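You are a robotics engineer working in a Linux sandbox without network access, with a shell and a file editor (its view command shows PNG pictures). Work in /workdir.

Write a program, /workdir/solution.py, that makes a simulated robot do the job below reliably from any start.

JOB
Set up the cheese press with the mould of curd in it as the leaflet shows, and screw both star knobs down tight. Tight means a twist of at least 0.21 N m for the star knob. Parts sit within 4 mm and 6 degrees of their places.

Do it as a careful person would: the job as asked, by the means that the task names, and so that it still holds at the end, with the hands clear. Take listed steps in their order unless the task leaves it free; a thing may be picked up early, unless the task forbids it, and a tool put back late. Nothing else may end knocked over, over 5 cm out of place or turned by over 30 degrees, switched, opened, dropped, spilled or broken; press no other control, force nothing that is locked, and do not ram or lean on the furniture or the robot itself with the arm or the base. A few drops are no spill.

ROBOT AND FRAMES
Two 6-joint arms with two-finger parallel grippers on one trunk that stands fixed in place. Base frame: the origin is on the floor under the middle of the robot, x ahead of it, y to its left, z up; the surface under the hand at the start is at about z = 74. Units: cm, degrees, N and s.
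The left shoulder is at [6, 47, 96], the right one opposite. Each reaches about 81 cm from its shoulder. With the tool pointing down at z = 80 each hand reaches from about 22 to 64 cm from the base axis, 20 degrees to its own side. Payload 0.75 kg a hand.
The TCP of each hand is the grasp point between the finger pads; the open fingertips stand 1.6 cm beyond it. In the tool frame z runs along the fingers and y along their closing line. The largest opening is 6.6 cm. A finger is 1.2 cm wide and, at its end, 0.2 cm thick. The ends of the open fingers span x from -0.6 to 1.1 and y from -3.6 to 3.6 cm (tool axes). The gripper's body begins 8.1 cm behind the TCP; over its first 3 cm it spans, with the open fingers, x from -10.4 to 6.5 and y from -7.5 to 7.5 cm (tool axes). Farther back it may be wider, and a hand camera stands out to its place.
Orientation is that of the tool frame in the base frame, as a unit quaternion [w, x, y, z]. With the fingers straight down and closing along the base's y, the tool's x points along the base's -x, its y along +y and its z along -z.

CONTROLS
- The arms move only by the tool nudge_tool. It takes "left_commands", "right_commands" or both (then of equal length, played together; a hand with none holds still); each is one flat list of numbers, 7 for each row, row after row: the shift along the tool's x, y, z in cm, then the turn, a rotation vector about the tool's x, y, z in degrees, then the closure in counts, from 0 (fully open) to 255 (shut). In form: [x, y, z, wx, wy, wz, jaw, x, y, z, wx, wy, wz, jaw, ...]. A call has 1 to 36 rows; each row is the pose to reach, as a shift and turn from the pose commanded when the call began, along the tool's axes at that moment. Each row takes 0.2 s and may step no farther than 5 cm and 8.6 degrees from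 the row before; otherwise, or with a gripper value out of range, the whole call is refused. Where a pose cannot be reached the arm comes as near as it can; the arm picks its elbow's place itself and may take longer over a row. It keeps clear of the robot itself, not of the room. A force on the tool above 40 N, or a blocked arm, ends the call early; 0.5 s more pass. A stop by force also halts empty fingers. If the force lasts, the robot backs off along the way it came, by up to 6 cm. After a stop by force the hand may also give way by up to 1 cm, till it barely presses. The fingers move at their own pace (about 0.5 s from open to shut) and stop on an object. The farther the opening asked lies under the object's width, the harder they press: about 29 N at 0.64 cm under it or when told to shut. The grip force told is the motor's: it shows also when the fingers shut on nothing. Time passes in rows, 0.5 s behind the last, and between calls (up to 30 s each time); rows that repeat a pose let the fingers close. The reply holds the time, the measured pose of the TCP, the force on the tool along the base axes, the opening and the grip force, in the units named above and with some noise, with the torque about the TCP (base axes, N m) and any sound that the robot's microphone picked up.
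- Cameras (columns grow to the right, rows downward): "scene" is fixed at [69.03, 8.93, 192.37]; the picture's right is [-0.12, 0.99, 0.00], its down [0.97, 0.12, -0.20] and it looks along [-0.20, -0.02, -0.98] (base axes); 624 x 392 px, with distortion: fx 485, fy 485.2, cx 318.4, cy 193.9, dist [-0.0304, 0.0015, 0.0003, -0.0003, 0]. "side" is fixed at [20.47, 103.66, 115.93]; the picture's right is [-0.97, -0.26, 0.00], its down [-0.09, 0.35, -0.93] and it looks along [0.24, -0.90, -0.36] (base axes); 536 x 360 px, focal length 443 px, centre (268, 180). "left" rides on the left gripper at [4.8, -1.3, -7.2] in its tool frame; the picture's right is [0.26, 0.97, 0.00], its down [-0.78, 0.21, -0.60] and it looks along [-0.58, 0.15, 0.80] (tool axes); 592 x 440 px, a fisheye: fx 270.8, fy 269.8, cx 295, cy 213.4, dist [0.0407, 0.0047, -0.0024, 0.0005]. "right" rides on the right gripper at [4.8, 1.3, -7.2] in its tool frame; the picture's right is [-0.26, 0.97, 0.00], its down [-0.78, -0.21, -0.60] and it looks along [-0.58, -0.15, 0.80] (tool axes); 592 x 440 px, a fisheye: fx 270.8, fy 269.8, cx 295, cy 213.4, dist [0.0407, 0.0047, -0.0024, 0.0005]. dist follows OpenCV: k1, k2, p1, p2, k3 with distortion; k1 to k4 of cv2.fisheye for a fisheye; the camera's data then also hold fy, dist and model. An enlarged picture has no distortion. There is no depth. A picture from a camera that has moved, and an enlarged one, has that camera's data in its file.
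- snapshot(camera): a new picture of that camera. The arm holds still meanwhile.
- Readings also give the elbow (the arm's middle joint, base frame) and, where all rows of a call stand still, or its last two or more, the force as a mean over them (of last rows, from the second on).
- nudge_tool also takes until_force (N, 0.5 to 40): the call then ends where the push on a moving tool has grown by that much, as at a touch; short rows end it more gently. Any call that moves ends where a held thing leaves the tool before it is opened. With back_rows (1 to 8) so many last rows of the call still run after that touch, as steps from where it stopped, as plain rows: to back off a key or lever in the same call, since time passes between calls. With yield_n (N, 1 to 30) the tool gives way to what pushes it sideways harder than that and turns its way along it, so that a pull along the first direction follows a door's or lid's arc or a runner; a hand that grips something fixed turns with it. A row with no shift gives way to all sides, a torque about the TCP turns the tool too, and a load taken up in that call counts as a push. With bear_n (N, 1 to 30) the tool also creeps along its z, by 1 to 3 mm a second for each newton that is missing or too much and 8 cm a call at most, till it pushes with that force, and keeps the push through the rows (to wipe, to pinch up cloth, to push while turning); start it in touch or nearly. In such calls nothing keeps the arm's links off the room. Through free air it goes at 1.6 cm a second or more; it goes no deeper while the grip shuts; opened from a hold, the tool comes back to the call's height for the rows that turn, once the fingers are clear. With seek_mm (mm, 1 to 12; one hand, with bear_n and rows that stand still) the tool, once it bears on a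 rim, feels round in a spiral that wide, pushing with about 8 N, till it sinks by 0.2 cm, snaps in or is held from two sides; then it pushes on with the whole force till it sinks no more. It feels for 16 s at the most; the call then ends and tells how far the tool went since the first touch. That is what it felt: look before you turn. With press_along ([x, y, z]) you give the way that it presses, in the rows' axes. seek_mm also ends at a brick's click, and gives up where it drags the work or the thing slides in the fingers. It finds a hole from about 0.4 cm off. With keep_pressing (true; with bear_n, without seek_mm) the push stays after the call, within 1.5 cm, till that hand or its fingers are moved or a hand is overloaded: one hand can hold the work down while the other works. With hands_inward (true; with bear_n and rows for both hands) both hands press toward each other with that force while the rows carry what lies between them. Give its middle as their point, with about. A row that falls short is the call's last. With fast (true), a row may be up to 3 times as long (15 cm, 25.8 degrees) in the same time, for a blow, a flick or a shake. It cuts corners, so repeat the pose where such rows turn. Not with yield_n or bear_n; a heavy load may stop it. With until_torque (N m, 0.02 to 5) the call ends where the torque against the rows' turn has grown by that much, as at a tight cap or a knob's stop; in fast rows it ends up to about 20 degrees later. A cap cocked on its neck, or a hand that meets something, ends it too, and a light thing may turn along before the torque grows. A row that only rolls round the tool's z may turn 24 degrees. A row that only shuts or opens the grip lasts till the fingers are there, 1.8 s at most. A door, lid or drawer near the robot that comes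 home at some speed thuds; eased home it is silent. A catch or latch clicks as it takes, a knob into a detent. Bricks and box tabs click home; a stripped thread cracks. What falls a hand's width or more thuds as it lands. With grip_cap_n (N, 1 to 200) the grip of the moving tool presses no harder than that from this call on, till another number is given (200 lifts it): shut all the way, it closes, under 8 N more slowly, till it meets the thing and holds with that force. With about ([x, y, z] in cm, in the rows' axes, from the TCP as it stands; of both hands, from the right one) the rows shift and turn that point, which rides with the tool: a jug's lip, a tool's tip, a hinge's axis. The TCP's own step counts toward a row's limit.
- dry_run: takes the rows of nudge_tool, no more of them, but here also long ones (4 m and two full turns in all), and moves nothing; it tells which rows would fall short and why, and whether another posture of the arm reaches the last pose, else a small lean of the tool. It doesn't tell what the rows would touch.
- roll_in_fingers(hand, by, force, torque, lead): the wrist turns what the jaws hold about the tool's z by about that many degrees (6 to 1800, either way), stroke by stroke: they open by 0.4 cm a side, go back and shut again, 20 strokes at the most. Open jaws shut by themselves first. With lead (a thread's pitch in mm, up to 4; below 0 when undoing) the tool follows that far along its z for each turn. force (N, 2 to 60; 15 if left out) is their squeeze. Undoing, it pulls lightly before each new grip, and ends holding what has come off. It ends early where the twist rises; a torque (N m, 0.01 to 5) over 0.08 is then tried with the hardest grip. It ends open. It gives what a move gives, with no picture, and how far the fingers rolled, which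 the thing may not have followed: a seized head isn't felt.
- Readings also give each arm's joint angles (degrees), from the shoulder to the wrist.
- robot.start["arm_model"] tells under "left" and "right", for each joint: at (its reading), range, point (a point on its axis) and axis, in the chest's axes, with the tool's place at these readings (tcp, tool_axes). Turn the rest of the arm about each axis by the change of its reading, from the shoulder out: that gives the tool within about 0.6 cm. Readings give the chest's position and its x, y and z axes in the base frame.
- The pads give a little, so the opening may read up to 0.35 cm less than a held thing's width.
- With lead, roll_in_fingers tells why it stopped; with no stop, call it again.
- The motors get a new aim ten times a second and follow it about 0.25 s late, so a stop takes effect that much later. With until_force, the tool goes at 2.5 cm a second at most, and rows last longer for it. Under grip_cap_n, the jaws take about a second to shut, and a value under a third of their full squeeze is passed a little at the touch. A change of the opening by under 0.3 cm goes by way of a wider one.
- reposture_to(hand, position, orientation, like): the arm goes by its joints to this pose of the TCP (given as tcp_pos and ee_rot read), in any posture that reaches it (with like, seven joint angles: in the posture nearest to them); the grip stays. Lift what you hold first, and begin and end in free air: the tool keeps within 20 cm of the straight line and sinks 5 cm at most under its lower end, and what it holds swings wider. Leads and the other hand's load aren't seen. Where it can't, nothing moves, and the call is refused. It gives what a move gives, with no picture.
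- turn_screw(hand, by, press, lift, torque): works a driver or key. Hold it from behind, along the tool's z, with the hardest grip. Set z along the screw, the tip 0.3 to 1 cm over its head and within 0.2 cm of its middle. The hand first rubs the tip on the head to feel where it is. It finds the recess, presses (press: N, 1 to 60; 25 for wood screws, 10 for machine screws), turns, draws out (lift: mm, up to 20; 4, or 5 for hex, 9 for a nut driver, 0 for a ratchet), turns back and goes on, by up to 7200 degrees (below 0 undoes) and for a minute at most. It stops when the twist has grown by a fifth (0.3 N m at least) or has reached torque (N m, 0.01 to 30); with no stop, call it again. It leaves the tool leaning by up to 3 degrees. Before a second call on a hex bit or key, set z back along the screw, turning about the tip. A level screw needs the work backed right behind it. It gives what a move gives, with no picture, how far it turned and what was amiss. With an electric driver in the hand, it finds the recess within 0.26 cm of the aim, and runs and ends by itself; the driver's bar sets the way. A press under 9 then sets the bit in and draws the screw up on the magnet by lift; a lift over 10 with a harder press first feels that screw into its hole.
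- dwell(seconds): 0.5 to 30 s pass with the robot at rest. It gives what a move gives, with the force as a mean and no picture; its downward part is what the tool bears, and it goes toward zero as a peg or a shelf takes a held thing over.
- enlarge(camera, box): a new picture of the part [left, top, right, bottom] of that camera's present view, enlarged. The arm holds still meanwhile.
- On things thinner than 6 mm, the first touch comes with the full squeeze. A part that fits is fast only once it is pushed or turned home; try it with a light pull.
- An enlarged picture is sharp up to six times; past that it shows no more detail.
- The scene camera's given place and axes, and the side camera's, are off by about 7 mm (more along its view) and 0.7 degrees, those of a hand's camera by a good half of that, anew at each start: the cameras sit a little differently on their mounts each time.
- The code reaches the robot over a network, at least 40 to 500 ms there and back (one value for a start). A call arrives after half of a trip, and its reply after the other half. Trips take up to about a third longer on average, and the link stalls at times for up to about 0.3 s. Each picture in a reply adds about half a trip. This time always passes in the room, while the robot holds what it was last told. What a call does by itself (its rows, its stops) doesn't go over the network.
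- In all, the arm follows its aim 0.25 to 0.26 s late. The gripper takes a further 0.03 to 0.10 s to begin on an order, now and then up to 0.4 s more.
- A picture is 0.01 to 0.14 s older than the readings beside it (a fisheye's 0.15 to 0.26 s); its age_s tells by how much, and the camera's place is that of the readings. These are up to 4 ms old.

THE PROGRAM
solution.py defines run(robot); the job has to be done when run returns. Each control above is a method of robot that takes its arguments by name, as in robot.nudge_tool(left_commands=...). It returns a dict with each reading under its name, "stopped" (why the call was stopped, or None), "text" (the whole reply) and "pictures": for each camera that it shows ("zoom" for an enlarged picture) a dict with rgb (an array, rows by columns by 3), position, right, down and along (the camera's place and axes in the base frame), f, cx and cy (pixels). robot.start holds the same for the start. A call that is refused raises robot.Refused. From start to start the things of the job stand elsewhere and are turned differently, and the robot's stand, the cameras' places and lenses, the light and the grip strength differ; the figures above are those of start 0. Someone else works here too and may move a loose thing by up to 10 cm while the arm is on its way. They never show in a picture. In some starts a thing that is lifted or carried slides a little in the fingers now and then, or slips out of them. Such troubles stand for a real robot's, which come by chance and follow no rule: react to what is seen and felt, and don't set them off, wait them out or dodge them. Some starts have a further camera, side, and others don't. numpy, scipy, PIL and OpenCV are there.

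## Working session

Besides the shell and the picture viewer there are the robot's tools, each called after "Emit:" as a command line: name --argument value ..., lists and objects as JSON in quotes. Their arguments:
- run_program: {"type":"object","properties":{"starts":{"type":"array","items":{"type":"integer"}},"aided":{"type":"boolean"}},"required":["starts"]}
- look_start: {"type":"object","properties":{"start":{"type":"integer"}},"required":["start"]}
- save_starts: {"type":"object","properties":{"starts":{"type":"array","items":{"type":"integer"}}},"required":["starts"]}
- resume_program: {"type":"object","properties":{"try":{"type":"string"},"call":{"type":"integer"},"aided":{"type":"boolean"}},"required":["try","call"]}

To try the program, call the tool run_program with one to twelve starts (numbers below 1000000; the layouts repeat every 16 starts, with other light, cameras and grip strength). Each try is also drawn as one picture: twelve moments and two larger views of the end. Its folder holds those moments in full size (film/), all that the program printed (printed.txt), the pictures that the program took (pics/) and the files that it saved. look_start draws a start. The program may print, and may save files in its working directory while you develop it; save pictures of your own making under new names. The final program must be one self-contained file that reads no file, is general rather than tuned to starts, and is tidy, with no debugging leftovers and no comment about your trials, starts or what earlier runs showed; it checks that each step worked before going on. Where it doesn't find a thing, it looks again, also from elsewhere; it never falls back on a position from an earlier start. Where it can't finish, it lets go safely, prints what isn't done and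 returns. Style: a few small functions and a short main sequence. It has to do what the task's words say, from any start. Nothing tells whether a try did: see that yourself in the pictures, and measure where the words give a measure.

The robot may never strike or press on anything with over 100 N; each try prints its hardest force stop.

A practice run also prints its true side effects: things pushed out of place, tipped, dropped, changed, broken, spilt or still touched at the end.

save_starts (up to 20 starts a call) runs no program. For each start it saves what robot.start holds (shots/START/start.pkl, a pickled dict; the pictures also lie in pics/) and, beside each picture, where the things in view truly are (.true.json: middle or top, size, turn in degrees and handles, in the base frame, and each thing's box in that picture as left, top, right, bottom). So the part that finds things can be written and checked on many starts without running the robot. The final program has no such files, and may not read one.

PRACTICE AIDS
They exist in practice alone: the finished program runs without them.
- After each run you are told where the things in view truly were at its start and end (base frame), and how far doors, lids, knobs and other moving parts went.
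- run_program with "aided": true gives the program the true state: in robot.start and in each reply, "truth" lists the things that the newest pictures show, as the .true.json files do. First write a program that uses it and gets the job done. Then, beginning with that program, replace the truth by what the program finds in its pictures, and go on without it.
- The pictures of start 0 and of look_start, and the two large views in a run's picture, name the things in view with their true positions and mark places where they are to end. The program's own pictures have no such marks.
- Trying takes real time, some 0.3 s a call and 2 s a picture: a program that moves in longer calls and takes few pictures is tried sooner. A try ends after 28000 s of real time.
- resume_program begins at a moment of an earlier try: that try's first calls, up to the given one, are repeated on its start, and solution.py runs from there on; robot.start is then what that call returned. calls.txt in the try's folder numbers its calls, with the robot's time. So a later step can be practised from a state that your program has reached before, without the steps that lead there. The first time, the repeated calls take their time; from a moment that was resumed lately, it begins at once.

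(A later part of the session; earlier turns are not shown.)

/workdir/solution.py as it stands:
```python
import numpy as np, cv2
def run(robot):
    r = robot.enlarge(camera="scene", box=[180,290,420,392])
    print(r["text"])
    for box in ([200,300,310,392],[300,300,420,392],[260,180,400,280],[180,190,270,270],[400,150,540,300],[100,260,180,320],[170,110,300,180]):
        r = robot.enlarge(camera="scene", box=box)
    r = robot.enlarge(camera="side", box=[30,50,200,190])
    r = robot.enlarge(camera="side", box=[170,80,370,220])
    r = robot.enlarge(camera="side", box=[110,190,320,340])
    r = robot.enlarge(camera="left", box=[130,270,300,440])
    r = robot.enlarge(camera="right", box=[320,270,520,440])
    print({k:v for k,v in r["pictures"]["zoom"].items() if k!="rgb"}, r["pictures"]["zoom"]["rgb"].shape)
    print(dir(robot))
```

View /tmp/a.png

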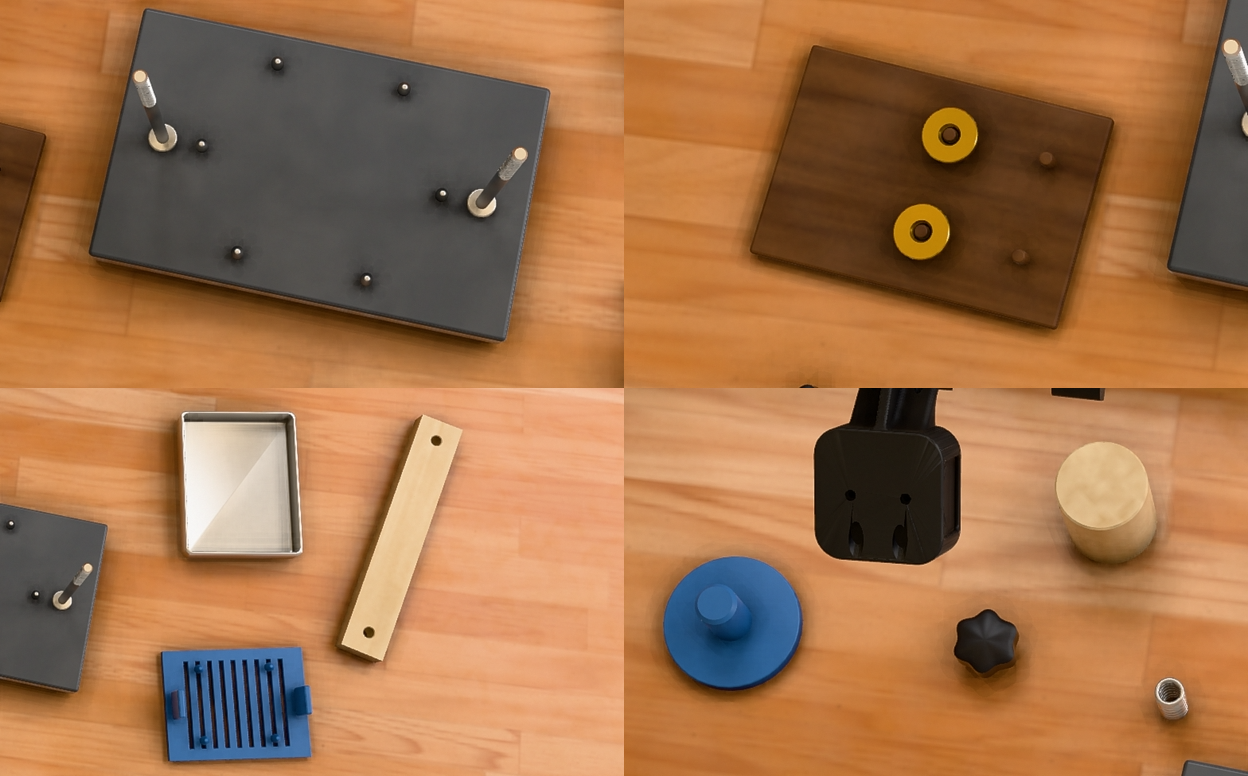

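View /tmp/b.png

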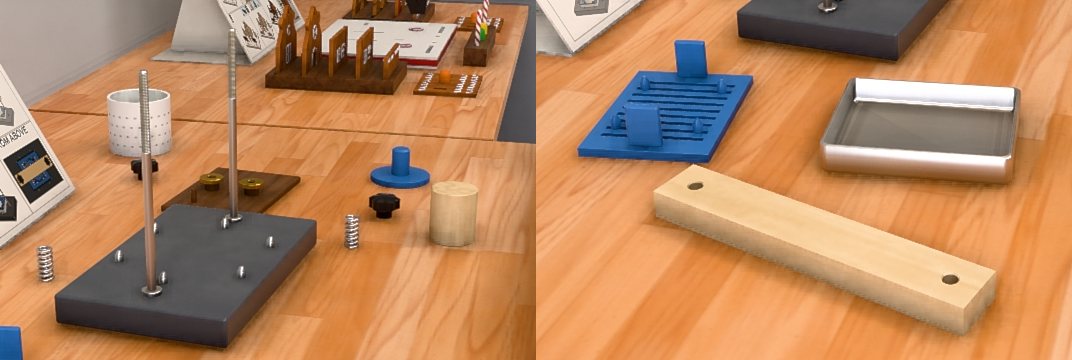

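View /tmp/m0.png

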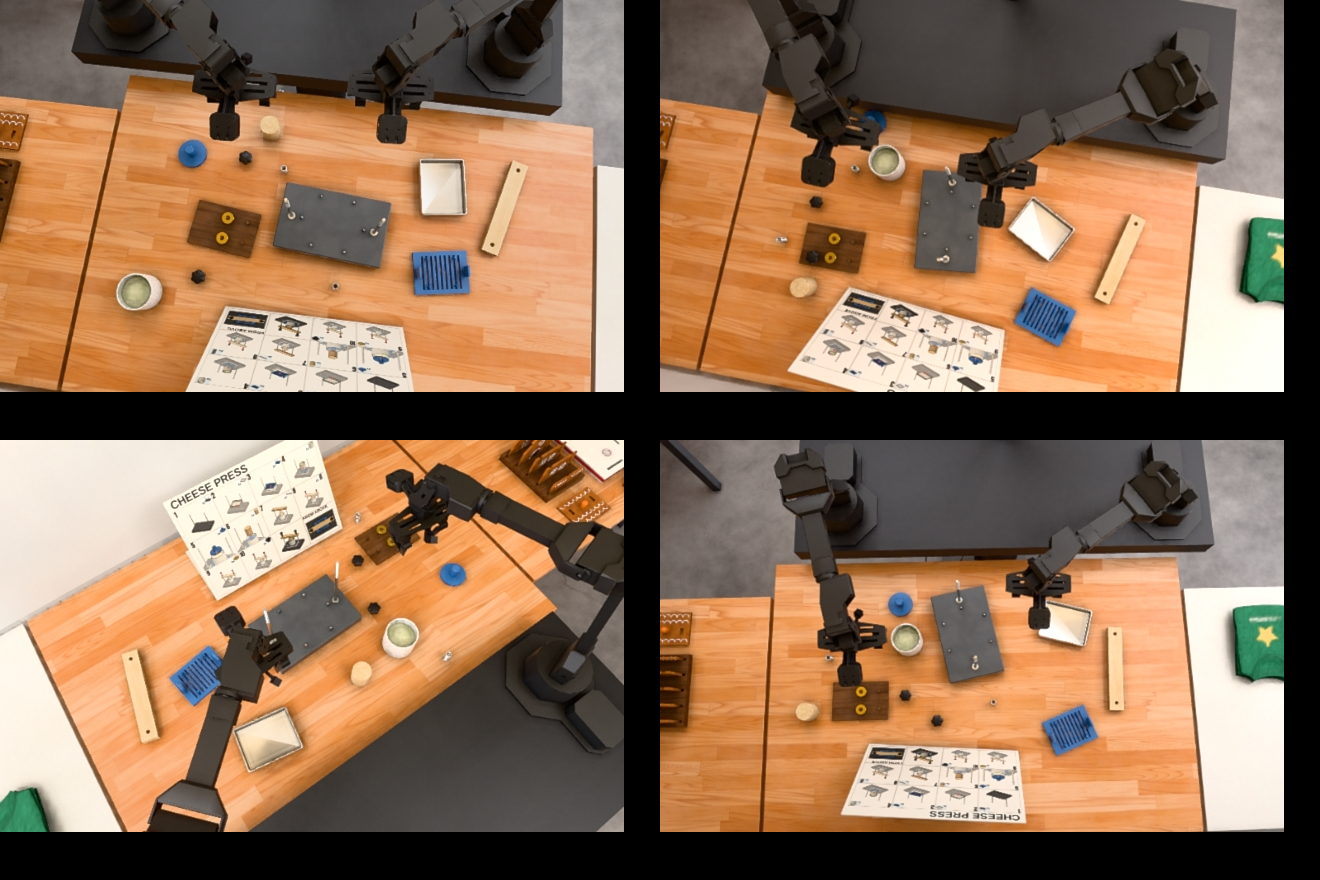

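View /tmp/m1.png

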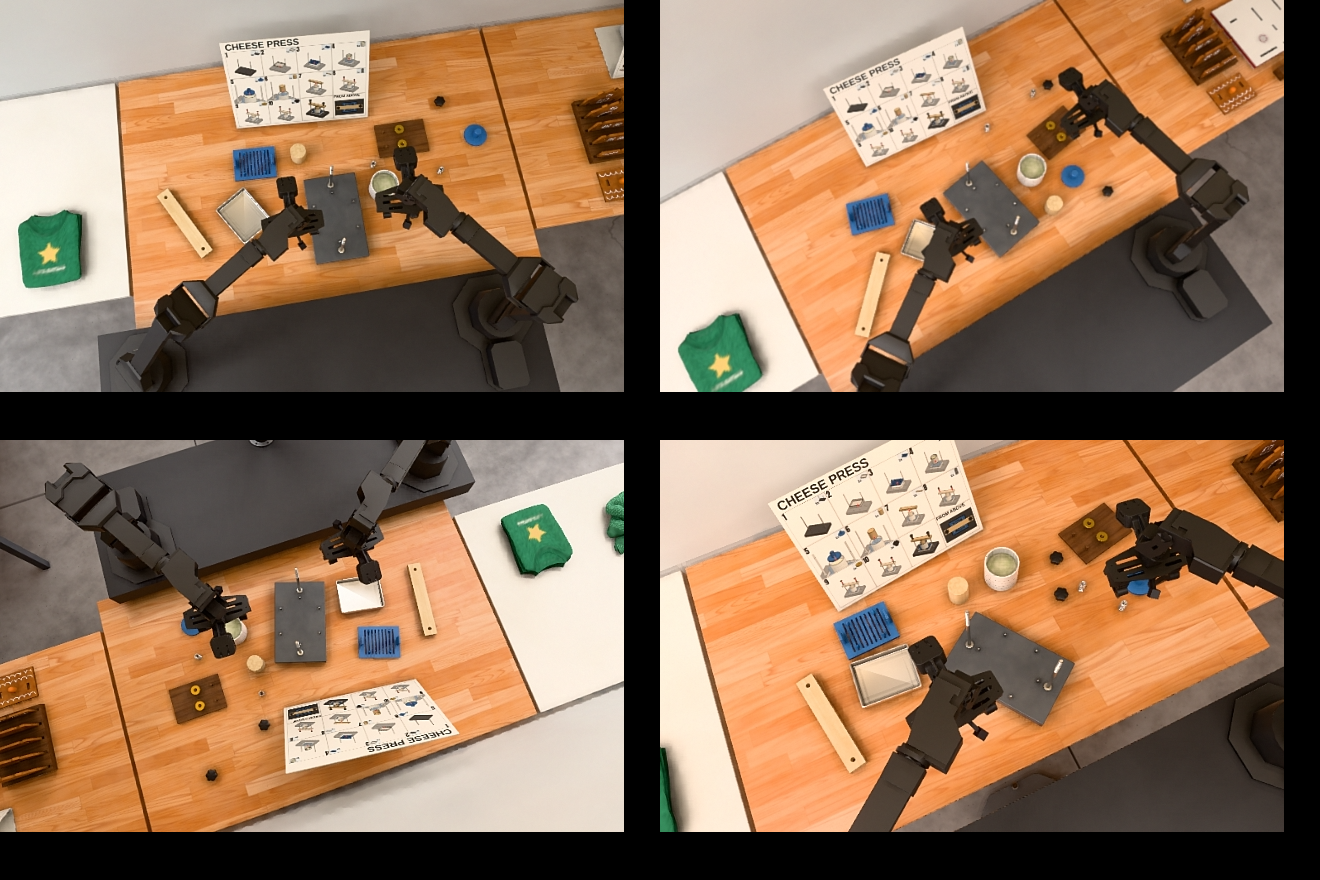

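View /tmp/m2.png

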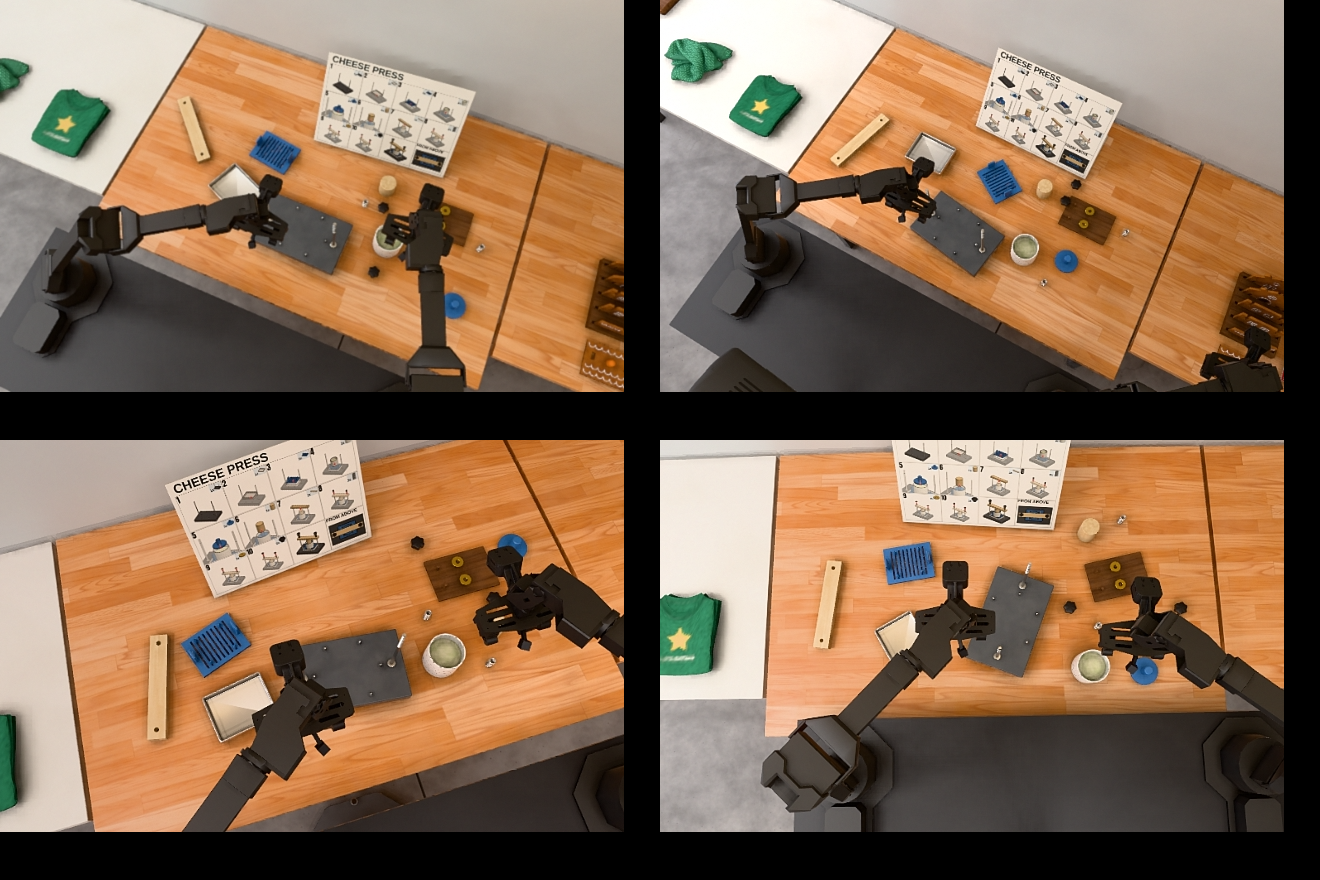

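View /tmp/m3.png

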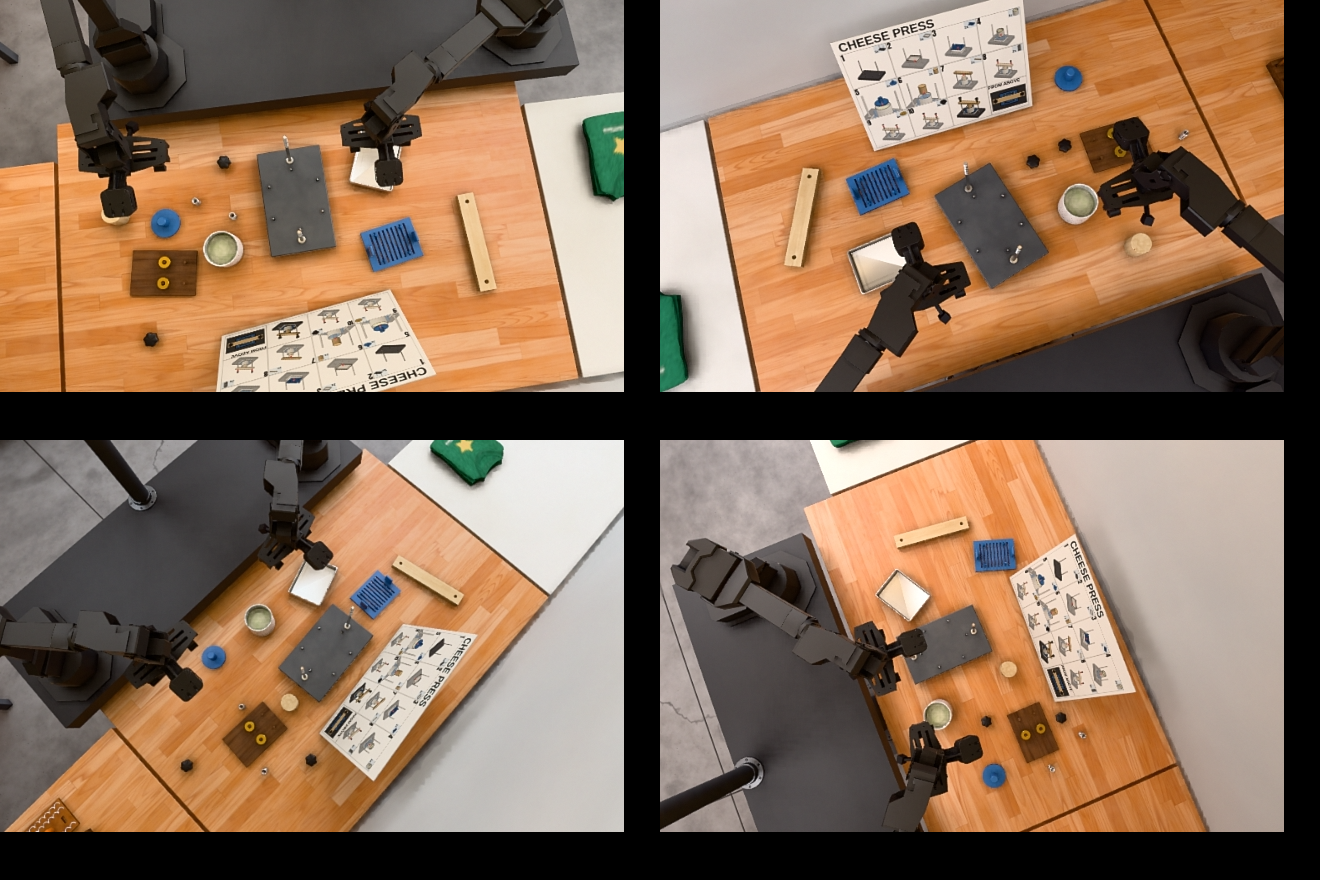

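```bash
cd /workdir; python3 - <<'EOF'
import json,glob,pickle, numpy as np
for s in range(16):
    d=pickle.load(open(f'shots/{s}/start.pkl','rb'))
    T={}
    for f in glob.glob(f'shots/{s}/pics/*.true.json'):
        for t in json.load(open(f))['things']:
            T[(t['name'],tuple(t['centre']))]=t
    print(s, 'cams',list(d['pictures']), 'scene',d['pictures']['scene']['position'], round(d['pictures']['scene']['f']), 'L',d['left_tcp_pos'],'R',d['right_tcp_pos'],'chest',d['chest position'], d['arm_model']['left']['point'][1])
    print('   '+'; '.join(f"{k[0].split()[-1]} {k[1][0]:.0f},{k[1][1]:.0f},{t['foot_top_z'][0]:.1f} y{t['yaw']:.0f}"+(f" tilt{t['tilt']}" if t['tilt'] else '') for k,t in sorted(T.items())))
    sizes={k[0]:t['size'] for k,t in T.items()}
    if s==0: s0=sizes
    if sizes!=s0: print('   SIZES',{k:v for k,v in sizes.items() if s0.get(k)!=v})
EOF
```

```text
0 cams ['scene', 'right', 'left', 'side'] scene [ 69.03   8.93 192.37] 485 L [31.47, 16.3, 103.58] R [33.63, -11.01, 101.89] chest [-0.0, 0.02, 96.0] [6.0, 47.0, 0.0]
   washer 53,-16,75.8 y-97; washer 58,-17,75.8 y-97; mould 73,-34,74.0 y-21; bar 42,50,74.0 y-16; grid 60,36,74.0 y-81; follower 38,-28,74.0 y-100; board 56,-17,74.0 y173; base 52,9,74.0 y-95; block 30,-9,74.0 y-40; spring 39,-4,74.0 y-119; spring 66,12,74.0 y-151; knob 38,-14,74.0 y32; knob 68,-21,74.0 y33; pan 39,35,74.0 y7
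1 cams ['scene', 'right', 'left', 'side'] scene [ 51.55   2.11 189.52] 429 L [35.19, 3.82, 99.39] R [33.32, -25.32, 107.8] chest [-0.01, -0.0, 96.01] [6.0, 47.0, 0.0]
   washer 54,-35,75.8 y-90; washer 58,-35,75.8 y-90; mould 32,-25,74.0 y98; bar 46,39,74.0 y-17; grid 64,22,74.0 y-108; follower 21,-32,74.0 y-22; board 56,-36,74.0 y180; base 44,-6,74.0 y5; block 67,-40,74.0 y-114; spring 34,-34,74.0 y-118; spring 56,-50,74.0 y-106; knob 45,-42,74.0 y121; knob 59,-40,74.8 y89; pan 42,18,74.0 y-119
2 cams ['scene', 'right', 'left', 'side'] scene [ 10.65  14.69 186.84] 456 L [40.67, 9.58, 96.25] R [46.47, -35.26, 99.34] chest [-0.0, 0.01, 96.01] [6.0, 47.0, 0.0]
   washer 60,-44,75.8 y-90; washer 65,-44,75.8 y-90; mould 35,-26,74.0 y94; bar 61,36,74.0 y166; grid 57,21,74.0 y-81; follower 42,-52,74.0 y-106; leaflet 82,-14,74.0 y-91; board 62,-44,74.0 y180; base 53,-9,74.0 y-88; block 33,-13,74.0 y-58; spring 25,-34,74.0 y-12; spring 72,-41,74.0 y22; knob 46,-27,74.0 y-151; knob 61,-32,74.0 y-152; pan 33,15,74.0 y-100
   SIZES {'leaflet': [42.0, 19.3, 26.5]}
3 cams ['scene', 'right', 'left', 'side'] scene [ 68.54 -10.4  222.07] 510 L [35.04, 4.99, 99.31] R [47.41, -36.76, 101.32] chest [0.02, -0.01, 96.01] [6.0, 47.0, 0.0]
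   washer 57,-42,75.8 y-90; washer 62,-42,75.8 y-90; mould 43,-29,74.0 y-177; bar 52,31,74.0 y-3; grid 69,17,74.0 y-68; follower 31,-31,74.0 y88; leaflet 83,-20,74.0 y-94; board 60,-42,74.0 y180; base 41,-12,74.0 y-168; block 62,-57,74.0 y2; spring 47,-51,74.0 y90; spring 61,-5,74.0 y-53; knob 58,-30,74.0 y-176; knob 66,-20,74.0 y-115; pan 38,17,74.0 y75
   SIZES {'leaflet': [42.0, 19.3, 26.5]}
4 cams ['scene', 'right', 'left', 'side'] scene [ 1.1320e+01 -2.0000e-01  2.2605e+02] 510 L [35.24, 3.05, 96.26] R [33.94, -24.45, 108.72] chest [0.01, 0.0, 96.01] [6.0, 47.0, 0.0]
   washer 61,-34,75.8 y-91; washer 66,-34,75.8 y-91; mould 48,-26,74.0 y-9; bar 47,36,74.0 y29; grid 62,12,74.0 y-93; follower 60,-58,74.0 y-31; base 41,-10,74.0 y179; block 62,-2,74.0 y-76; spring 50,-44,74.0 y32; spring 56,-24,74.0 y51; knob 38,-33,74.0 y-118; knob 73,-49,74.0 y42; pan 46,17,74.0 y32
   SIZES {}
5 cams ['scene', 'right', 'left', 'side'] scene [ 14.48   9.48 223.64] 504 L [35.14, 3.72, 96.24] R [45.0, -39.43, 103.86] chest [0.01, 0.01, 95.99] [6.0, 47.0, 0.0]
   washer 52,-43,75.8 y-80; washer 57,-42,75.8 y-80; mould 48,-28,74.0 y-90; bar 40,30,74.0 y137; grid 62,20,74.0 y-106; follower 40,-39,74.0 y-27; board 55,-43,74.0 y-170; base 44,-12,74.0 y11; block 35,-29,74.0 y-28; spring 67,-25,74.0 y-26; spring 70,-43,74.0 y-3; knob 31,-46,74.0 y139; knob 70,-49,74.0 y-158; pan 44,9,74.0 y40
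6 cams ['scene', 'right', 'left', 'side'] scene [ 68.63 -10.11 191.16] 375 L [34.36, 8.32, 99.94] R [40.65, -25.96, 99.39] chest [-0.01, 0.0, 95.98] [6.0, 47.0, 0.0]
   washer 52,-45,75.8 y-90; washer 57,-45,75.8 y-90; mould 38,-29,74.0 y-53; bar 47,32,74.0 y171; grid 56,14,74.0 y-108; follower 31,-41,74.0 y-80; board 54,-45,74.0 y-180; base 42,-8,74.0 y-18; block 50,-25,74.0 y-124; spring 42,-41,74.0 y126; spring 59,-26,74.0 y39; knob 68,-28,74.0 y41; knob 77,-47,74.0 y-141; pan 39,14,74.0 y-100
7 cams ['scene', 'right', 'left', 'side'] scene [ 19.06  13.3  179.18] 474 L [33.73, 10.73, 98.89] R [42.8, -29.66, 98.74] chest [-0.0, -0.0, 95.99] [6.0, 47.0, 0.0]
   washer 65,-41,75.8 y-78; washer 70,-40,75.8 y-78; mould 67,-14,74.0 y113; bar 50,36,74.0 y-169; grid 67,21,74.0 y-88; follower 51,-44,74.0 y95; board 67,-41,74.0 y-168; base 44,-5,74.0 y-145; block 66,-2,74.0 y-5; spring 46,-37,74.0 y79; spring 55,-30,74.0 y-176; knob 55,-25,74.0 y-155; knob 65,-28,74.0 y77; pan 54,21,74.0 y-94
8 cams ['scene', 'right', 'left', 'side'] scene [  5.57 -26.17 219.87] 510 L [35.21, 3.29, 96.28] R [43.37, -32.45, 105.12] chest [-0.0, -0.01, 96.01] [6.0, 47.0, 0.0]
   washer 62,-40,75.8 y-90; washer 67,-40,75.8 y-90; mould 52,-28,74.0 y-53; bar 64,43,74.0 y44; grid 66,15,74.0 y-99; follower 42,-51,74.0 y147; board 65,-41,74.0 y-180; base 45,-3,74.0 y89; block 68,-22,74.0 y96; spring 60,-53,74.0 y-151; spring 61,-17,74.0 y150; knob 42,-27,74.0 y35; knob 61,-23,74.0 y179; pan 50,20,74.0 y-113
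9 cams ['scene', 'right', 'left', 'side'] scene [ -1.45 -27.36 229.58] 510 L [33.56, 11.17, 100.11] R [29.76, -74.59, 104.22] chest [0.01, 0.01, 96.0] [6.0, 47.0, 0.0]
   washer 62,-32,75.8 y-90; washer 67,-32,75.8 y-90; mould 45,-19,74.0 y26; bar 55,48,74.0 y166; grid 63,-1,74.0 y-124; follower 49,-32,74.0 y-125; ridge 52,-90,74.6 y-90; roof 42,-90,74.0 y-90; wall 56,-90,74.6 y-90; base 41,2,74.0 y81; block 67,-16,74.0 y172; spring 39,-29,74.0 y-167; spring 66,-45,74.0 y77; knob 67,-24,74.0 y67; knob 74,-24,74.0 y-166; pan 61,24,74.0 y-91
   SIZES {'gingerbread roof': [13.6, 9.8, 2.8], 'gingerbread ridge': [12.8, 0.7, 5.0], 'gingerbread wall': [12.8, 0.7, 7.5]}
10 cams ['scene', 'right', 'left', 'side'] scene [ 20.3   11.04 188.17] 510 L [34.11, 9.46, 102.09] R [41.38, -29.57, 99.32] chest [-0.01, 0.0, 96.01] [6.0, 47.0, 0.0]
   washer 62,-37,75.8 y-90; washer 67,-37,75.8 y-90; mould 45,-24,74.0 y91; bar 57,39,74.0 y168; grid 64,24,74.0 y-69; follower 68,-52,74.0 y70; board 64,-38,74.0 y180; base 48,-3,74.0 y-96; block 49,-38,74.0 y67; spring 41,-35,74.0 y39; spring 56,-25,74.0 y165; knob 56,-42,74.0 y-79; knob 75,-30,74.0 y77; pan 47,22,74.0 y-80
11 cams ['scene', 'right', 'left', 'side'] scene [ 22.1   15.86 189.44] 435 L [36.3, 20.83, 100.33] R [32.39, -14.26, 100.5] chest [0.0, 0.01, 96.02] [6.0, 47.0, 0.0]
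   washer 52,-22,75.8 y-78; washer 56,-21,75.8 y-78; mould 30,-12,74.0 y73; bar 48,56,74.0 y-7; grid 59,35,74.0 y-82; follower 28,-28,74.0 y-144; board 54,-22,74.0 y-168; base 42,8,74.0 y-21; block 67,-14,74.0 y-64; spring 40,-16,74.0 y29; spring 70,-24,74.0 y-45; knob 45,-38,74.0 y137; knob 46,-8,74.0 y107; pan 37,36,74.0 y29
12 cams ['scene', 'right', 'left', 'side'] scene [ 61.22 -11.63 187.2 ] 457 L [35.08, 4.31, 96.31] R [35.85, -42.06, 102.41] chest [0.01, -0.0, 96.0] [6.0, 47.0, 0.0]
   washer 52,-48,75.8 y-98; washer 58,-48,75.8 y-98; mould 51,-33,74.0 y85; bar 57,29,74.0 y3; grid 55,8,74.0 y-79; follower 43,-47,74.0 y-89; board 55,-48,74.0 y172; base 41,-14,74.0 y2; block 40,-58,74.0 y41; spring 39,-39,74.0 y134; spring 43,-30,74.0 y-41; knob 29,-31,74.0 y-66; knob 70,-52,74.0 y-13; pan 34,7,74.0 y-21
13 cams ['scene', 'right', 'left', 'side'] scene [ 28.07   0.45 188.26] 475 L [34.57, 7.48, 96.31] R [39.62, -31.89, 102.04] chest [0.01, -0.0, 95.99] [6.0, 47.0, 0.0]
   washer 55,-44,75.8 y-91; washer 60,-45,75.8 y-91; mould 46,-29,74.0 y177; bar 64,34,74.0 y-23; grid 66,15,74.0 y-83; follower 79,-40,74.0 y175; board 58,-45,74.0 y179; base 48,-8,74.0 y14; block 32,-39,74.0 y68; spring 48,-46,74.0 y53; spring 54,-62,74.0 y-127; knob 59,-23,74.0 y-3; knob 61,-32,74.0 y-161; pan 47,19,74.0 y-85
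14 cams ['scene', 'right', 'left', 'side'] scene [ 66.23 -11.78 187.36] 378 L [33.46, 11.72, 104.13] R [35.13, -22.75, 108.04] chest [0.0, 0.0, 95.98] [6.0, 47.0, 0.0]
   washer 53,-26,75.8 y-93; washer 58,-26,75.8 y-93; mould 33,-2,74.0 y137; bar 61,44,74.0 y10; grid 52,30,74.0 y-91; follower 30,-19,74.0 y131; board 55,-26,74.0 y177; base 54,5,74.0 y-86; block 56,-13,74.0 y82; spring 47,-24,74.0 y-114; spring 65,-32,74.0 y-4; knob 48,-46,74.0 y-139; knob 72,-20,74.0 y-130; pan 35,19,74.0 y-71
15 cams ['scene', 'right', 'left', 'side'] scene [ 50.25   3.97 188.18] 361 L [32.83, 13.46, 105.74] R [34.01, -9.83, 102.98] chest [-0.0, 0.01, 96.02] [6.0, 47.0, 0.0]
   washer 57,-22,75.8 y-90; washer 62,-22,75.8 y-90; mould 35,-6,74.0 y48; bar 54,48,74.0 y-6; grid 70,34,74.0 y-18; follower 43,-30,74.0 y-98; board 60,-22,74.0 y-180; base 44,13,74.0 y1; block 60,-1,74.0 y101; spring 60,-34,74.0 y-164; spring 73,-29,74.0 y-45; knob 47,-14,74.0 y-16; knob 69,-22,74.0 y-17; pan 38,33,74.0 y120
```

Emit:
save_starts --starts '[16,17,18,19,20,21,22,23,24,25,26,27,28,29,30,31]'

```text
shots/16: start.pkl, pics/000_scene.true.json, pics/000_right.true.json, pics/000_left.true.json, pics/000_side.true.json
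shots/17: start.pkl, pics/000_scene.true.json, pics/000_right.true.json, pics/000_left.true.json, pics/000_side.true.json
shots/18: start.pkl, pics/000_scene.true.json, pics/000_right.true.json, pics/000_left.true.json, pics/000_side.true.json
shots/19: start.pkl, pics/000_scene.true.json, pics/000_right.true.json, pics/000_left.true.json, pics/000_side.true.json
shots/20: start.pkl, pics/000_scene.true.json, pics/000_right.true.json, pics/000_left.true.json, pics/000_side.true.json
shots/21: start.pkl, pics/000_scene.true.json, pics/000_right.true.json, pics/000_left.true.json, pics/000_side.true.json
shots/22: start.pkl, pics/000_scene.true.json, pics/000_right.true.json, pics/000_left.true.json, pics/000_side.true.json
shots/23: start.pkl, pics/000_scene.true.json, pics/000_right.true.json, pics/000_left.true.json, pics/000_side.true.json
shots/24: start.pkl, pics/000_scene.true.json, pics/000_right.true.json, pics/000_left.true.json, pics/000_side.true.json
shots/25: start.pkl, pics/000_scene.true.json, pics/000_right.true.json, pics/000_left.true.json, pics/000_side.true.json
shots/26: start.pkl, pics/000_scene.true.json, pics/000_right.true.json, pics/000_left.true.json, pics/000_side.true.json
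shots/27: start.pkl, pics/000_scene.true.json, pics/000_right.true.json, pics/000_left.true.json, pics/000_side.true.json
shots/28: start.pkl, pics/000_scene.true.json, pics/000_right.true.json, pics/000_left.true.json, pics/000_side.true.json
shots/29: start.pkl, pics/000_scene.true.json, pics/000_right.true.json, pics/000_left.true.json, pics/000_side.true.json
shots/30: start.pkl, pics/000_scene.true.json, pics/000_right.true.json, pics/000_left.true.json, pics/000_side.true.json
shots/31: start.pkl, pics/000_scene.true.json, pics/000_right.true.json, pics/000_left.true.json, pics/000_side.true.json
```

```bash
cd /workdir; mkdir -p dev; cat > dev/tr.py <<'EOF'
import json,glob,pickle, numpy as np
def truth(s):
    T={}
    for f in glob.glob(f'/workdir/shots/{s}/pics/*.true.json'):
        for t in json.load(open(f))['things']:
            T[(t['name'],tuple(t['centre']))]=t
    return [T[k] for k in sorted(T)]
def start(s): return pickle.load(open(f'/workdir/shots/{s}/start.pkl','rb'))
EOF
cd dev; python3 - <<'EOF'
from tr import *
L=np.array([6,47]);R=np.array([6,-47])
for s in range(32):
    T=truth(s); d=start(s)
    b=[t for t in T if t['name']=='press base'][0]
    c=np.array(b['centre'][:2]); a=np.radians(b['yaw']); u=np.array([np.cos(a),np.sin(a)])
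    f=lambda p:f"({p[0]:.0f},{p[1]:.0f}) L{np.linalg.norm(p-L):.0f} R{np.linalg.norm(p-R):.0f}"
    far=[f"{t['name'].split()[-1]}:{min(np.linalg.norm(t['centre'][:2]-L),np.linalg.norm(t['centre'][:2]-R)):.0f}" for t in T if min(np.linalg.norm(t['centre'][:2]-L),np.linalg.norm(t['centre'][:2]-R))>58 and t['name'] not in('press base','leaflet','peg board')]
    if s<16: print(s,'side' in d['pictures'],b['centre'][:2],b['yaw'],'base',f(c),'| rods',f(c+10*u),f(c-10*u),' '.join(far))
    else: print(s,'side' in d['pictures'],b['centre'][:2],b['yaw'],d['pictures']['scene']['position'].round(),d['pictures']['scene']['f'],d['pictures']['scene']['rgb'].shape,d['pictures']['left']['f'],d['pictures']['left']['rgb'].shape,d['pictures']['left'].get('model'))
EOF
```

```text
0 True [51.7, 9.1] -95.0 base (52,9) L59 R72 | rods (51,-1) L66 R64 (53,19) L54 R81 washer:60 mould:68 spring:70 knob:67
1 True [43.9, -6.5] 5.0 base (44,-6) L66 R55 | rods (54,-6) L71 R63 (34,-7) L61 R48 grid:63 block:61
2 True [53.3, -9.3] -88.0 base (53,-9) L74 R60 | rods (54,-19) L82 R55 (53,1) L66 R67 washer:59 spring:67
3 True [41.0, -11.6] -168.0 base (41,-12) L68 R50 | rods (31,-14) L66 R42 (51,-10) L72 R58 grid:70 spring:69 knob:65
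4 True [40.9, -9.9] 179.0 base (41,-10) L67 R51 | rods (31,-10) L62 R45 (51,-10) L73 R58 washer:61 grid:66 block:72 knob:67
5 True [44.1, -12.1] 11.0 base (44,-12) L70 R52 | rods (54,-10) L75 R60 (34,-14) L67 R43 grid:62 spring:65 spring:64 knob:64
6 True [41.7, -7.6] -18.0 base (42,-8) L65 R53 | rods (51,-11) L73 R58 (32,-5) L58 R50 grid:60 knob:65 knob:71
7 True [44.3, -4.8] -145.0 base (44,-5) L64 R57 | rods (36,-11) L65 R47 (52,1) L65 R67 washer:59 washer:64 mould:69 grid:66 block:75 knob:62
8 True [44.8, -3.4] 89.0 base (45,-3) L64 R58 | rods (45,7) L56 R66 (45,-13) L72 R51 washer:62 grid:68 block:67 spring:62 knob:60
9 True [40.7, 2.4] 81.0 base (41,2) L57 R60 | rods (42,12) L50 R69 (39,-7) L64 R52 washer:63 grid:73 ridge:63 wall:66 block:68 spring:60 knob:65 knob:71 pan:60
10 True [48.0, -2.9] -96.0 base (48,-3) L65 R61 | rods (47,-13) L73 R53 (49,7) L59 R69 washer:62 grid:62 follower:62 knob:71
11 True [42.1, 7.7] -21.0 base (42,8) L53 R66 | rods (51,4) L62 R68 (33,11) L45 R64 block:69 spring:68
12 True [41.4, -14.1] 2.0 base (41,-14) L71 R48 | rods (51,-14) L76 R56 (31,-14) L66 R41 grid:63 knob:64
13 True [47.7, -8.2] 14.0 base (48,-8) L69 R57 | rods (57,-6) L74 R66 (38,-11) L66 R48 bar:59 grid:68 follower:73 knob:58
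14 True [53.6, 5.3] -86.0 base (54,5) L63 R71 | rods (54,-5) L71 R64 (53,15) L57 R78 block:61 spring:61 knob:71
15 True [44.3, 13.4] 1.0 base (44,13) L51 R72 | rods (54,14) L59 R77 (34,13) L44 R67 washer:61 grid:65 block:71 spring:70 knob:68
16 True [51.7, 9.1] -95.0 [ 23.  17. 191.] 452.3 (392, 624, 3) 270.8 (440, 592, 3) fisheye
17 True [43.9, -6.5] 5.0 [  6.   8. 221.] 510.1 (392, 624, 3) 270.8 (440, 592, 3) fisheye
18 True [53.3, -9.3] -88.0 [ 19.  13. 189.] 440.9 (392, 624, 3) 270.8 (440, 592, 3) fisheye
19 True [41.0, -11.6] -168.0 [ -4. -23. 214.] 510.1 (392, 624, 3) 270.8 (440, 592, 3) fisheye
20 True [40.9, -9.9] 179.0 [ 21.   4. 192.] 502.6 (392, 624, 3) 270.8 (440, 592, 3) fisheye
21 True [44.1, -12.1] 11.0 [ 22.   4. 190.] 418.1 (392, 624, 3) 270.8 (440, 592, 3) fisheye
22 True [41.7, -7.6] -18.0 [ 61.  -8. 193.] 380.8 (392, 624, 3) 270.8 (440, 592, 3) fisheye
23 True [44.3, -4.8] -145.0 [ 29. -17. 183.] 398.1 (392, 624, 3) 270.8 (440, 592, 3) fisheye
24 True [44.8, -3.4] 89.0 [ 35.  -0. 193.] 438.7 (392, 624, 3) 270.8 (440, 592, 3) fisheye
25 True [40.7, 2.4] 81.0 [ 13.  11. 187.] 470.0 (392, 624, 3) 270.8 (440, 592, 3) fisheye
26 True [48.0, -2.9] -96.0 [ 32. -12. 193.] 442.7 (392, 624, 3) 270.8 (440, 592, 3) fisheye
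27 True [42.1, 7.7] -21.0 [ 11.  39. 220.] 492.2 (392, 624, 3) 270.8 (440, 592, 3) fisheye
28 True [41.4, -14.1] 2.0 [ 22. -22. 186.] 376.8 (392, 624, 3) 270.8 (440, 592, 3) fisheye
29 True [47.7, -8.2] 14.0 [ 12. -11. 221.] 510.1 (392, 624, 3) 270.8 (440, 592, 3) fisheye
30 True [53.6, 5.3] -86.0 [  6. -17. 220.] 510.1 (392, 624, 3) 270.8 (440, 592, 3) fisheye
31 True [44.3, 13.4] 1.0 [ 19.  -1. 200.] 491.8 (392, 624, 3) 270.8 (440, 592, 3) fisheye
```

```bash
cd /workdir; cat > dev/base0.py <<'EOF'
import numpy as np, cv2, pickle, time
from scipy.spatial.transform import Rotation as Rot
LOG=[]
class Rec:
    def __init__(s,robot): s.r=robot; s.start=robot.start; s.Refused=robot.Refused; s.keep('start',{},robot.start)
    def keep(s,n,k,r):
        d={a:b for a,b in r.items() if a!='pictures'}
        d['pictures']={c:{a:b for a,b in p.items() if a!='rgb'} for c,p in r.get('pictures',{}).items()}
        LOG.append((n,k,d))
    def __getattr__(s,n):
        def f(**k):
            t=time.time(); r=getattr(s.r,n)(**k); r['wall']=time.time()-t; s.keep(n,k,r); return r
        return f
def pose(p,R):
    T=np.eye(4); T[:3,:3]=R; T[:3,3]=p; return T
def rz(a): return Rot.from_euler('z',a,degrees=True).as_matrix()
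def ry(a): return Rot.from_euler('y',a,degrees=True).as_matrix()
def rx(a): return Rot.from_euler('x',a,degrees=True).as_matrix()
DOWN=np.diag([-1.,1,-1])
def tool(p,yaw,tilt=0): return pose(p,rz(yaw)@ry(-tilt)@DOWN)
SH={'left':np.array([6,47,96.]),'right':np.array([6,-47,96.])}
def radial(side,p): d=np.array(p)-SH[side]; return np.degrees(np.arctan2(d[1],d[0]))
class Arm:
    def __init__(s,robot,side):
        s.r=robot; s.side=side; s.jaw=0; s.read(robot.start); s.cmd=s.T.copy()
    def read(s,r):
        q=r[s.side+'_ee_rot']; s.T=pose(r[s.side+'_tcp_pos'],Rot.from_quat([*q[1:],q[0]]).as_matrix()); s.last=r
    def rows(s,Ts,jaw=None,**k):
        if jaw is not None: s.jaw=jaw
        out=[]
        for T in Ts:
            D=np.linalg.inv(s.cmd)@T
            out+=[*D[:3,3],*Rot.from_matrix(D[:3,:3]).as_rotvec(degrees=True),s.jaw]
        r=s.r.nudge_tool(**{s.side+'_commands':[float(v) for v in out]},**k)
        s.cmd=Ts[-1].copy(); s.read(r); return r
    def line(s,T,step=3.5,turn=7):
        A=s.cmd; w=Rot.from_matrix(A[:3,:3].T@T[:3,:3]).as_rotvec()
        n=int(np.ceil(max(np.linalg.norm(T[:3,3]-A[:3,3])/step,np.degrees(np.linalg.norm(w))/turn,1e-6)))
        return [pose(A[:3,3]+(T[:3,3]-A[:3,3])*f,A[:3,:3]@Rot.from_rotvec(w*f).as_matrix()) for f in np.arange(1,n+1)/n]
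    def go(s,T,jaw=None,step=3.5,**k):
        Ts=s.line(T,step)
        for i in range(0,len(Ts),36): r=s.rows(Ts[i:i+36],jaw,**k)
        return r
    def err(s,T=None):
        T=s.cmd if T is None else T
        return np.round(s.T[:3,3]-T[:3,3],2),np.round(Rot.from_matrix(s.T[:3,:3]@T[:3,:3].T).as_rotvec(degrees=True),2)
def run(robot):
    robot=Rec(robot)
    try: main(robot)
    finally: pickle.dump(LOG,open('log.pkl','wb'))
EOF
cat dev/base0.py - > solution.py <<'EOF'
def main(robot):
    L,R=Arm(robot,'left'),Arm(robot,'right')
    r=L.go(tool([25,25,108],-30)); print(r['text'],list(r['pictures']),r['wall'],list(r))
    L.go(tool([18,72,108],60)); R.go(tool([25,-25,108],30)); R.go(tool([18,-72,108],-60))
    print(L.err(),R.err())
    robot.snapshot(camera='scene')
    for y in (90,230):
        for x in (90,320): robot.enlarge(camera='scene',box=[x,y,x+240,y+150])
    R.go(tool([35,-40,105],0))
    for p,t in (([37.5,-14.4,95],0),([37.5,-14.4,84],0),([37.5,-28,84],0),([53,-16,86],10),([53,-16,81],20),([66,-22,86],35),([68,-21,80],40),([68,-33,92],45),([50,-20,104],30),([50.8,-0.9,101],30)):
        r=R.go(tool(p,radial('right',p),t)); print(p,t,R.err(),r['right_contact_force'],r['right_joint angles'],r['stopped'],round(r['wall'],2))
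        r=robot.snapshot(camera='right'); print(r['wall'])
    for ax in range(3):
        for d in (0.1,0.1,0.1,0.1,0.2,0.2,-0.1,-0.1,-0.1,-0.1,-0.2,-0.2,-0.4,0.4):
            T=R.cmd.copy(); T[ax,3]+=d; p=R.T[:3,3].copy(); r=R.go(T); print(ax,d,np.round(R.T[:3,3]-p,2),R.err(),r['right_contact_force'],round(r['wall'],2))
    r=robot.dwell(seconds=3); R.read(r); print(R.err(), r['text'])
EOF
```

```text
(no output)
```

Emit:
run_program --starts '[0]' --aided true

```text
start 0: the program ran to its end; ended at 66 s after 73 calls; force stops 0; side effects: none; picture: runs/004_start0/film.png
truly, at the start (base frame, cm): press base middle [51.7, 9.1, 85.2], turned -95.0 degrees; whey pan middle [39.0, 34.9, 75.2], turned 7.0 degrees; draining grid middle [59.7, 36.3, 76.1], turned -81.0 degrees; cheese mould middle [73.1, -33.5, 77.6], turned -21.0 degrees; follower middle [37.7, -28.2, 76.0], turned -100.0 degrees; pressing block middle [29.5, -9.1, 76.8], turned -40.0 degrees; cross bar middle [42.2, 50.5, 75.0], turned -16.0 degrees; spring middle [39.3, -4.4, 75.6], turned -119.0 degrees; brass washer middle [58.1, -16.8, 76.0], turned -97.0 degrees; spring middle [66.0, 11.5, 75.6], turned -151.0 degrees; brass washer middle [53.1, -16.2, 76.0], turned -97.0 degrees; star knob middle [67.9, -21.1, 75.1], turned 33.0 degrees; star knob middle [37.5, -14.4, 75.1], turned 32.0 degrees; peg board middle [55.6, -17.0, 75.2], turned 173.0 degrees
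truly, at the end (base frame, cm): press base middle [51.7, 9.1, 85.2], turned -95.0 degrees; whey pan middle [39.0, 34.9, 75.2], turned 7.0 degrees; draining grid middle [59.7, 36.3, 76.1], turned -81.0 degrees; cheese mould middle [73.1, -33.5, 77.6], turned -21.0 degrees; follower middle [37.7, -28.2, 76.0], turned -100.0 degrees; pressing block middle [29.5, -9.1, 76.8], turned -40.0 degrees; cross bar middle [42.2, 50.5, 75.0], turned -16.0 degrees; spring middle [39.3, -4.4, 75.6], turned -119.0 degrees; brass washer middle [58.1, -16.8, 76.0], turned -97.0 degrees; spring middle [66.0, 11.5, 75.6], turned -151.0 degrees; brass washer middle [53.1, -16.2, 76.0], turned -97.0 degrees; star knob middle [67.9, -21.1, 75.1], turned 33.0 degrees; star knob middle [37.5, -14.4, 75.1], turned 32.0 degrees; peg board middle [55.6, -17.0, 75.2], turned 173.0 degrees; leaflet middle [83.3, 7.4, 87.3], turned -90.0 degrees
([-1.3 ,  1.44, -0.16])) [9.3, 10.1, 1.9] 0.74
1 0.4 [0.01 0.08 0.52] (array([ 0.1 , -0.19, -1.39]), array([-1.06,  1.15, -0.13])) [-3.1, -4.2, -2.6] 0.67
2 0.1 [0.   0.03 0.08] (array([ 0.1 , -0.16, -1.41]), array([-0.91,  1.09, -0.11])) [-3.6, -4.6, -3.3] 0.61
2 0.1 [0.01 0.03 0.34] (array([ 0.11, -0.13, -1.17]), array([-0.82,  0.89, -0.14])) [-3.5, -4.9, -2.8] 0.75
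2 0.1 [0.02 0.03 0.33] (array([ 0.13, -0.1 , -0.94]), array([-0.75,  0.8 , -0.25])) [-5.0, -4.6, -3.8] 0.68
2 0.1 [-0.09  0.01  0.04] (array([ 0.04, -0.09, -1.  ]), array([-0.75,  0.8 , -0.25])) [-5.9, -4.8, -3.1] 0.71
2 0.2 [0.03 0.   0.13] (array([ 0.07, -0.09, -1.07]), array([-0.75,  0.8 , -0.25])) [-5.4, -5.5, -4.1] 1.39
2 0.2 [-0.03 -0.01  0.36] (array([ 0.04, -0.1 , -0.91]), array([-0.6 ,  0.71, -0.19])) [-4.0, -6.4, -4.3] 0.66
2 -0.1 [0.   0.   0.03] (array([ 0.04, -0.1 , -0.78]), array([-0.6 ,  0.71, -0.19])) [0.1, -0.7, -0.3] 0.84
2 -0.1 [0.   0.   0.01] (array([ 0.04, -0.1 , -0.67]), array([-0.6 ,  0.71, -0.19])) [1.5, 0.7, 1.4] 0.71
2 -0.1 [0.05 0.05 0.03] (array([ 0.09, -0.05, -0.54]), array([-0.41,  0.55, -0.19])) [2.5, 2.7, 1.7] 0.69
2 -0.1 [0.01 0.02 0.01] (array([ 0.1 , -0.03, -0.43]), array([-0.41,  0.55, -0.19])) [2.3, 2.2, 1.5] 0.69
2 -0.2 [ 0.01  0.03 -0.31] (array([ 0.11, -0.  , -0.54]), array([-0.41,  0.55, -0.19])) [6.0, 6.3, 2.9] 0.68
2 -0.2 [ 0.    0.02 -0.19] (array([ 0.11,  0.02, -0.53]), array([-0.41,  0.55, -0.19])) [6.3, 5.9, 2.3] 1.27
2 -0.4 [-0.01 -0.03 -0.59] (array([ 0.1 , -0.01, -0.72]), array([-0.56,  0.61, -0.2 ])) [6.2, 7.1, 2.2] 0.73
2 0.4 [-0.06 -0.05 -0.06] (array([ 0.04, -0.06, -1.18]), array([-0.82,  0.89, -0.14])) [-1.9, -2.7, -2.9] 0.51
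(array([ 0.03, -0.05, -1.07]), array([-0.68,  0.83, -0.12])) time: 65.7
left_tcp_pos: [17.82, 72.27, 107.42]
left_ee_rot: [-0.002, -0.5, 0.866, -0.011]
left_contact_force: [0.2, -0.3, 0.0]
left_mean force: [-0.17, -0.46, -0.13]
left_moment: [0.0, -0.01, 0.0]
left_width: 6.57
left_finger_force: 0.1
left_joint angles: [-65.6, -14.5, 0.0, 102.8, 0.9, 92.7, -5.5]
left_elbow: [5.0, 45.2, 126.66]
right_tcp_pos: [50.83, -0.95, 99.93]
right_ee_rot: [0.23, -0.376, 0.893, 0.098]
right_contact_force: [-1.7, -1.7, -2.0]
right_mean force: [-2.21, -2.48, -2.34]
right_moment: [0.12, -0.08, -0.01]
right_width: 6.62
right_finger_force: 0.1
right_joint angles: [45.7, 43.1, 0.0, 40.0, 0.1, 68.0, 0.0]
right_elbow: [23.39, -29.17, 113.95]
chest position: [-0.0, 0.02, 96.0]
chest axes: [[1.0, 0.0, 0.0], [0.0, 1.0, 0.0], [0.0, 0.0, 1.0]]
```

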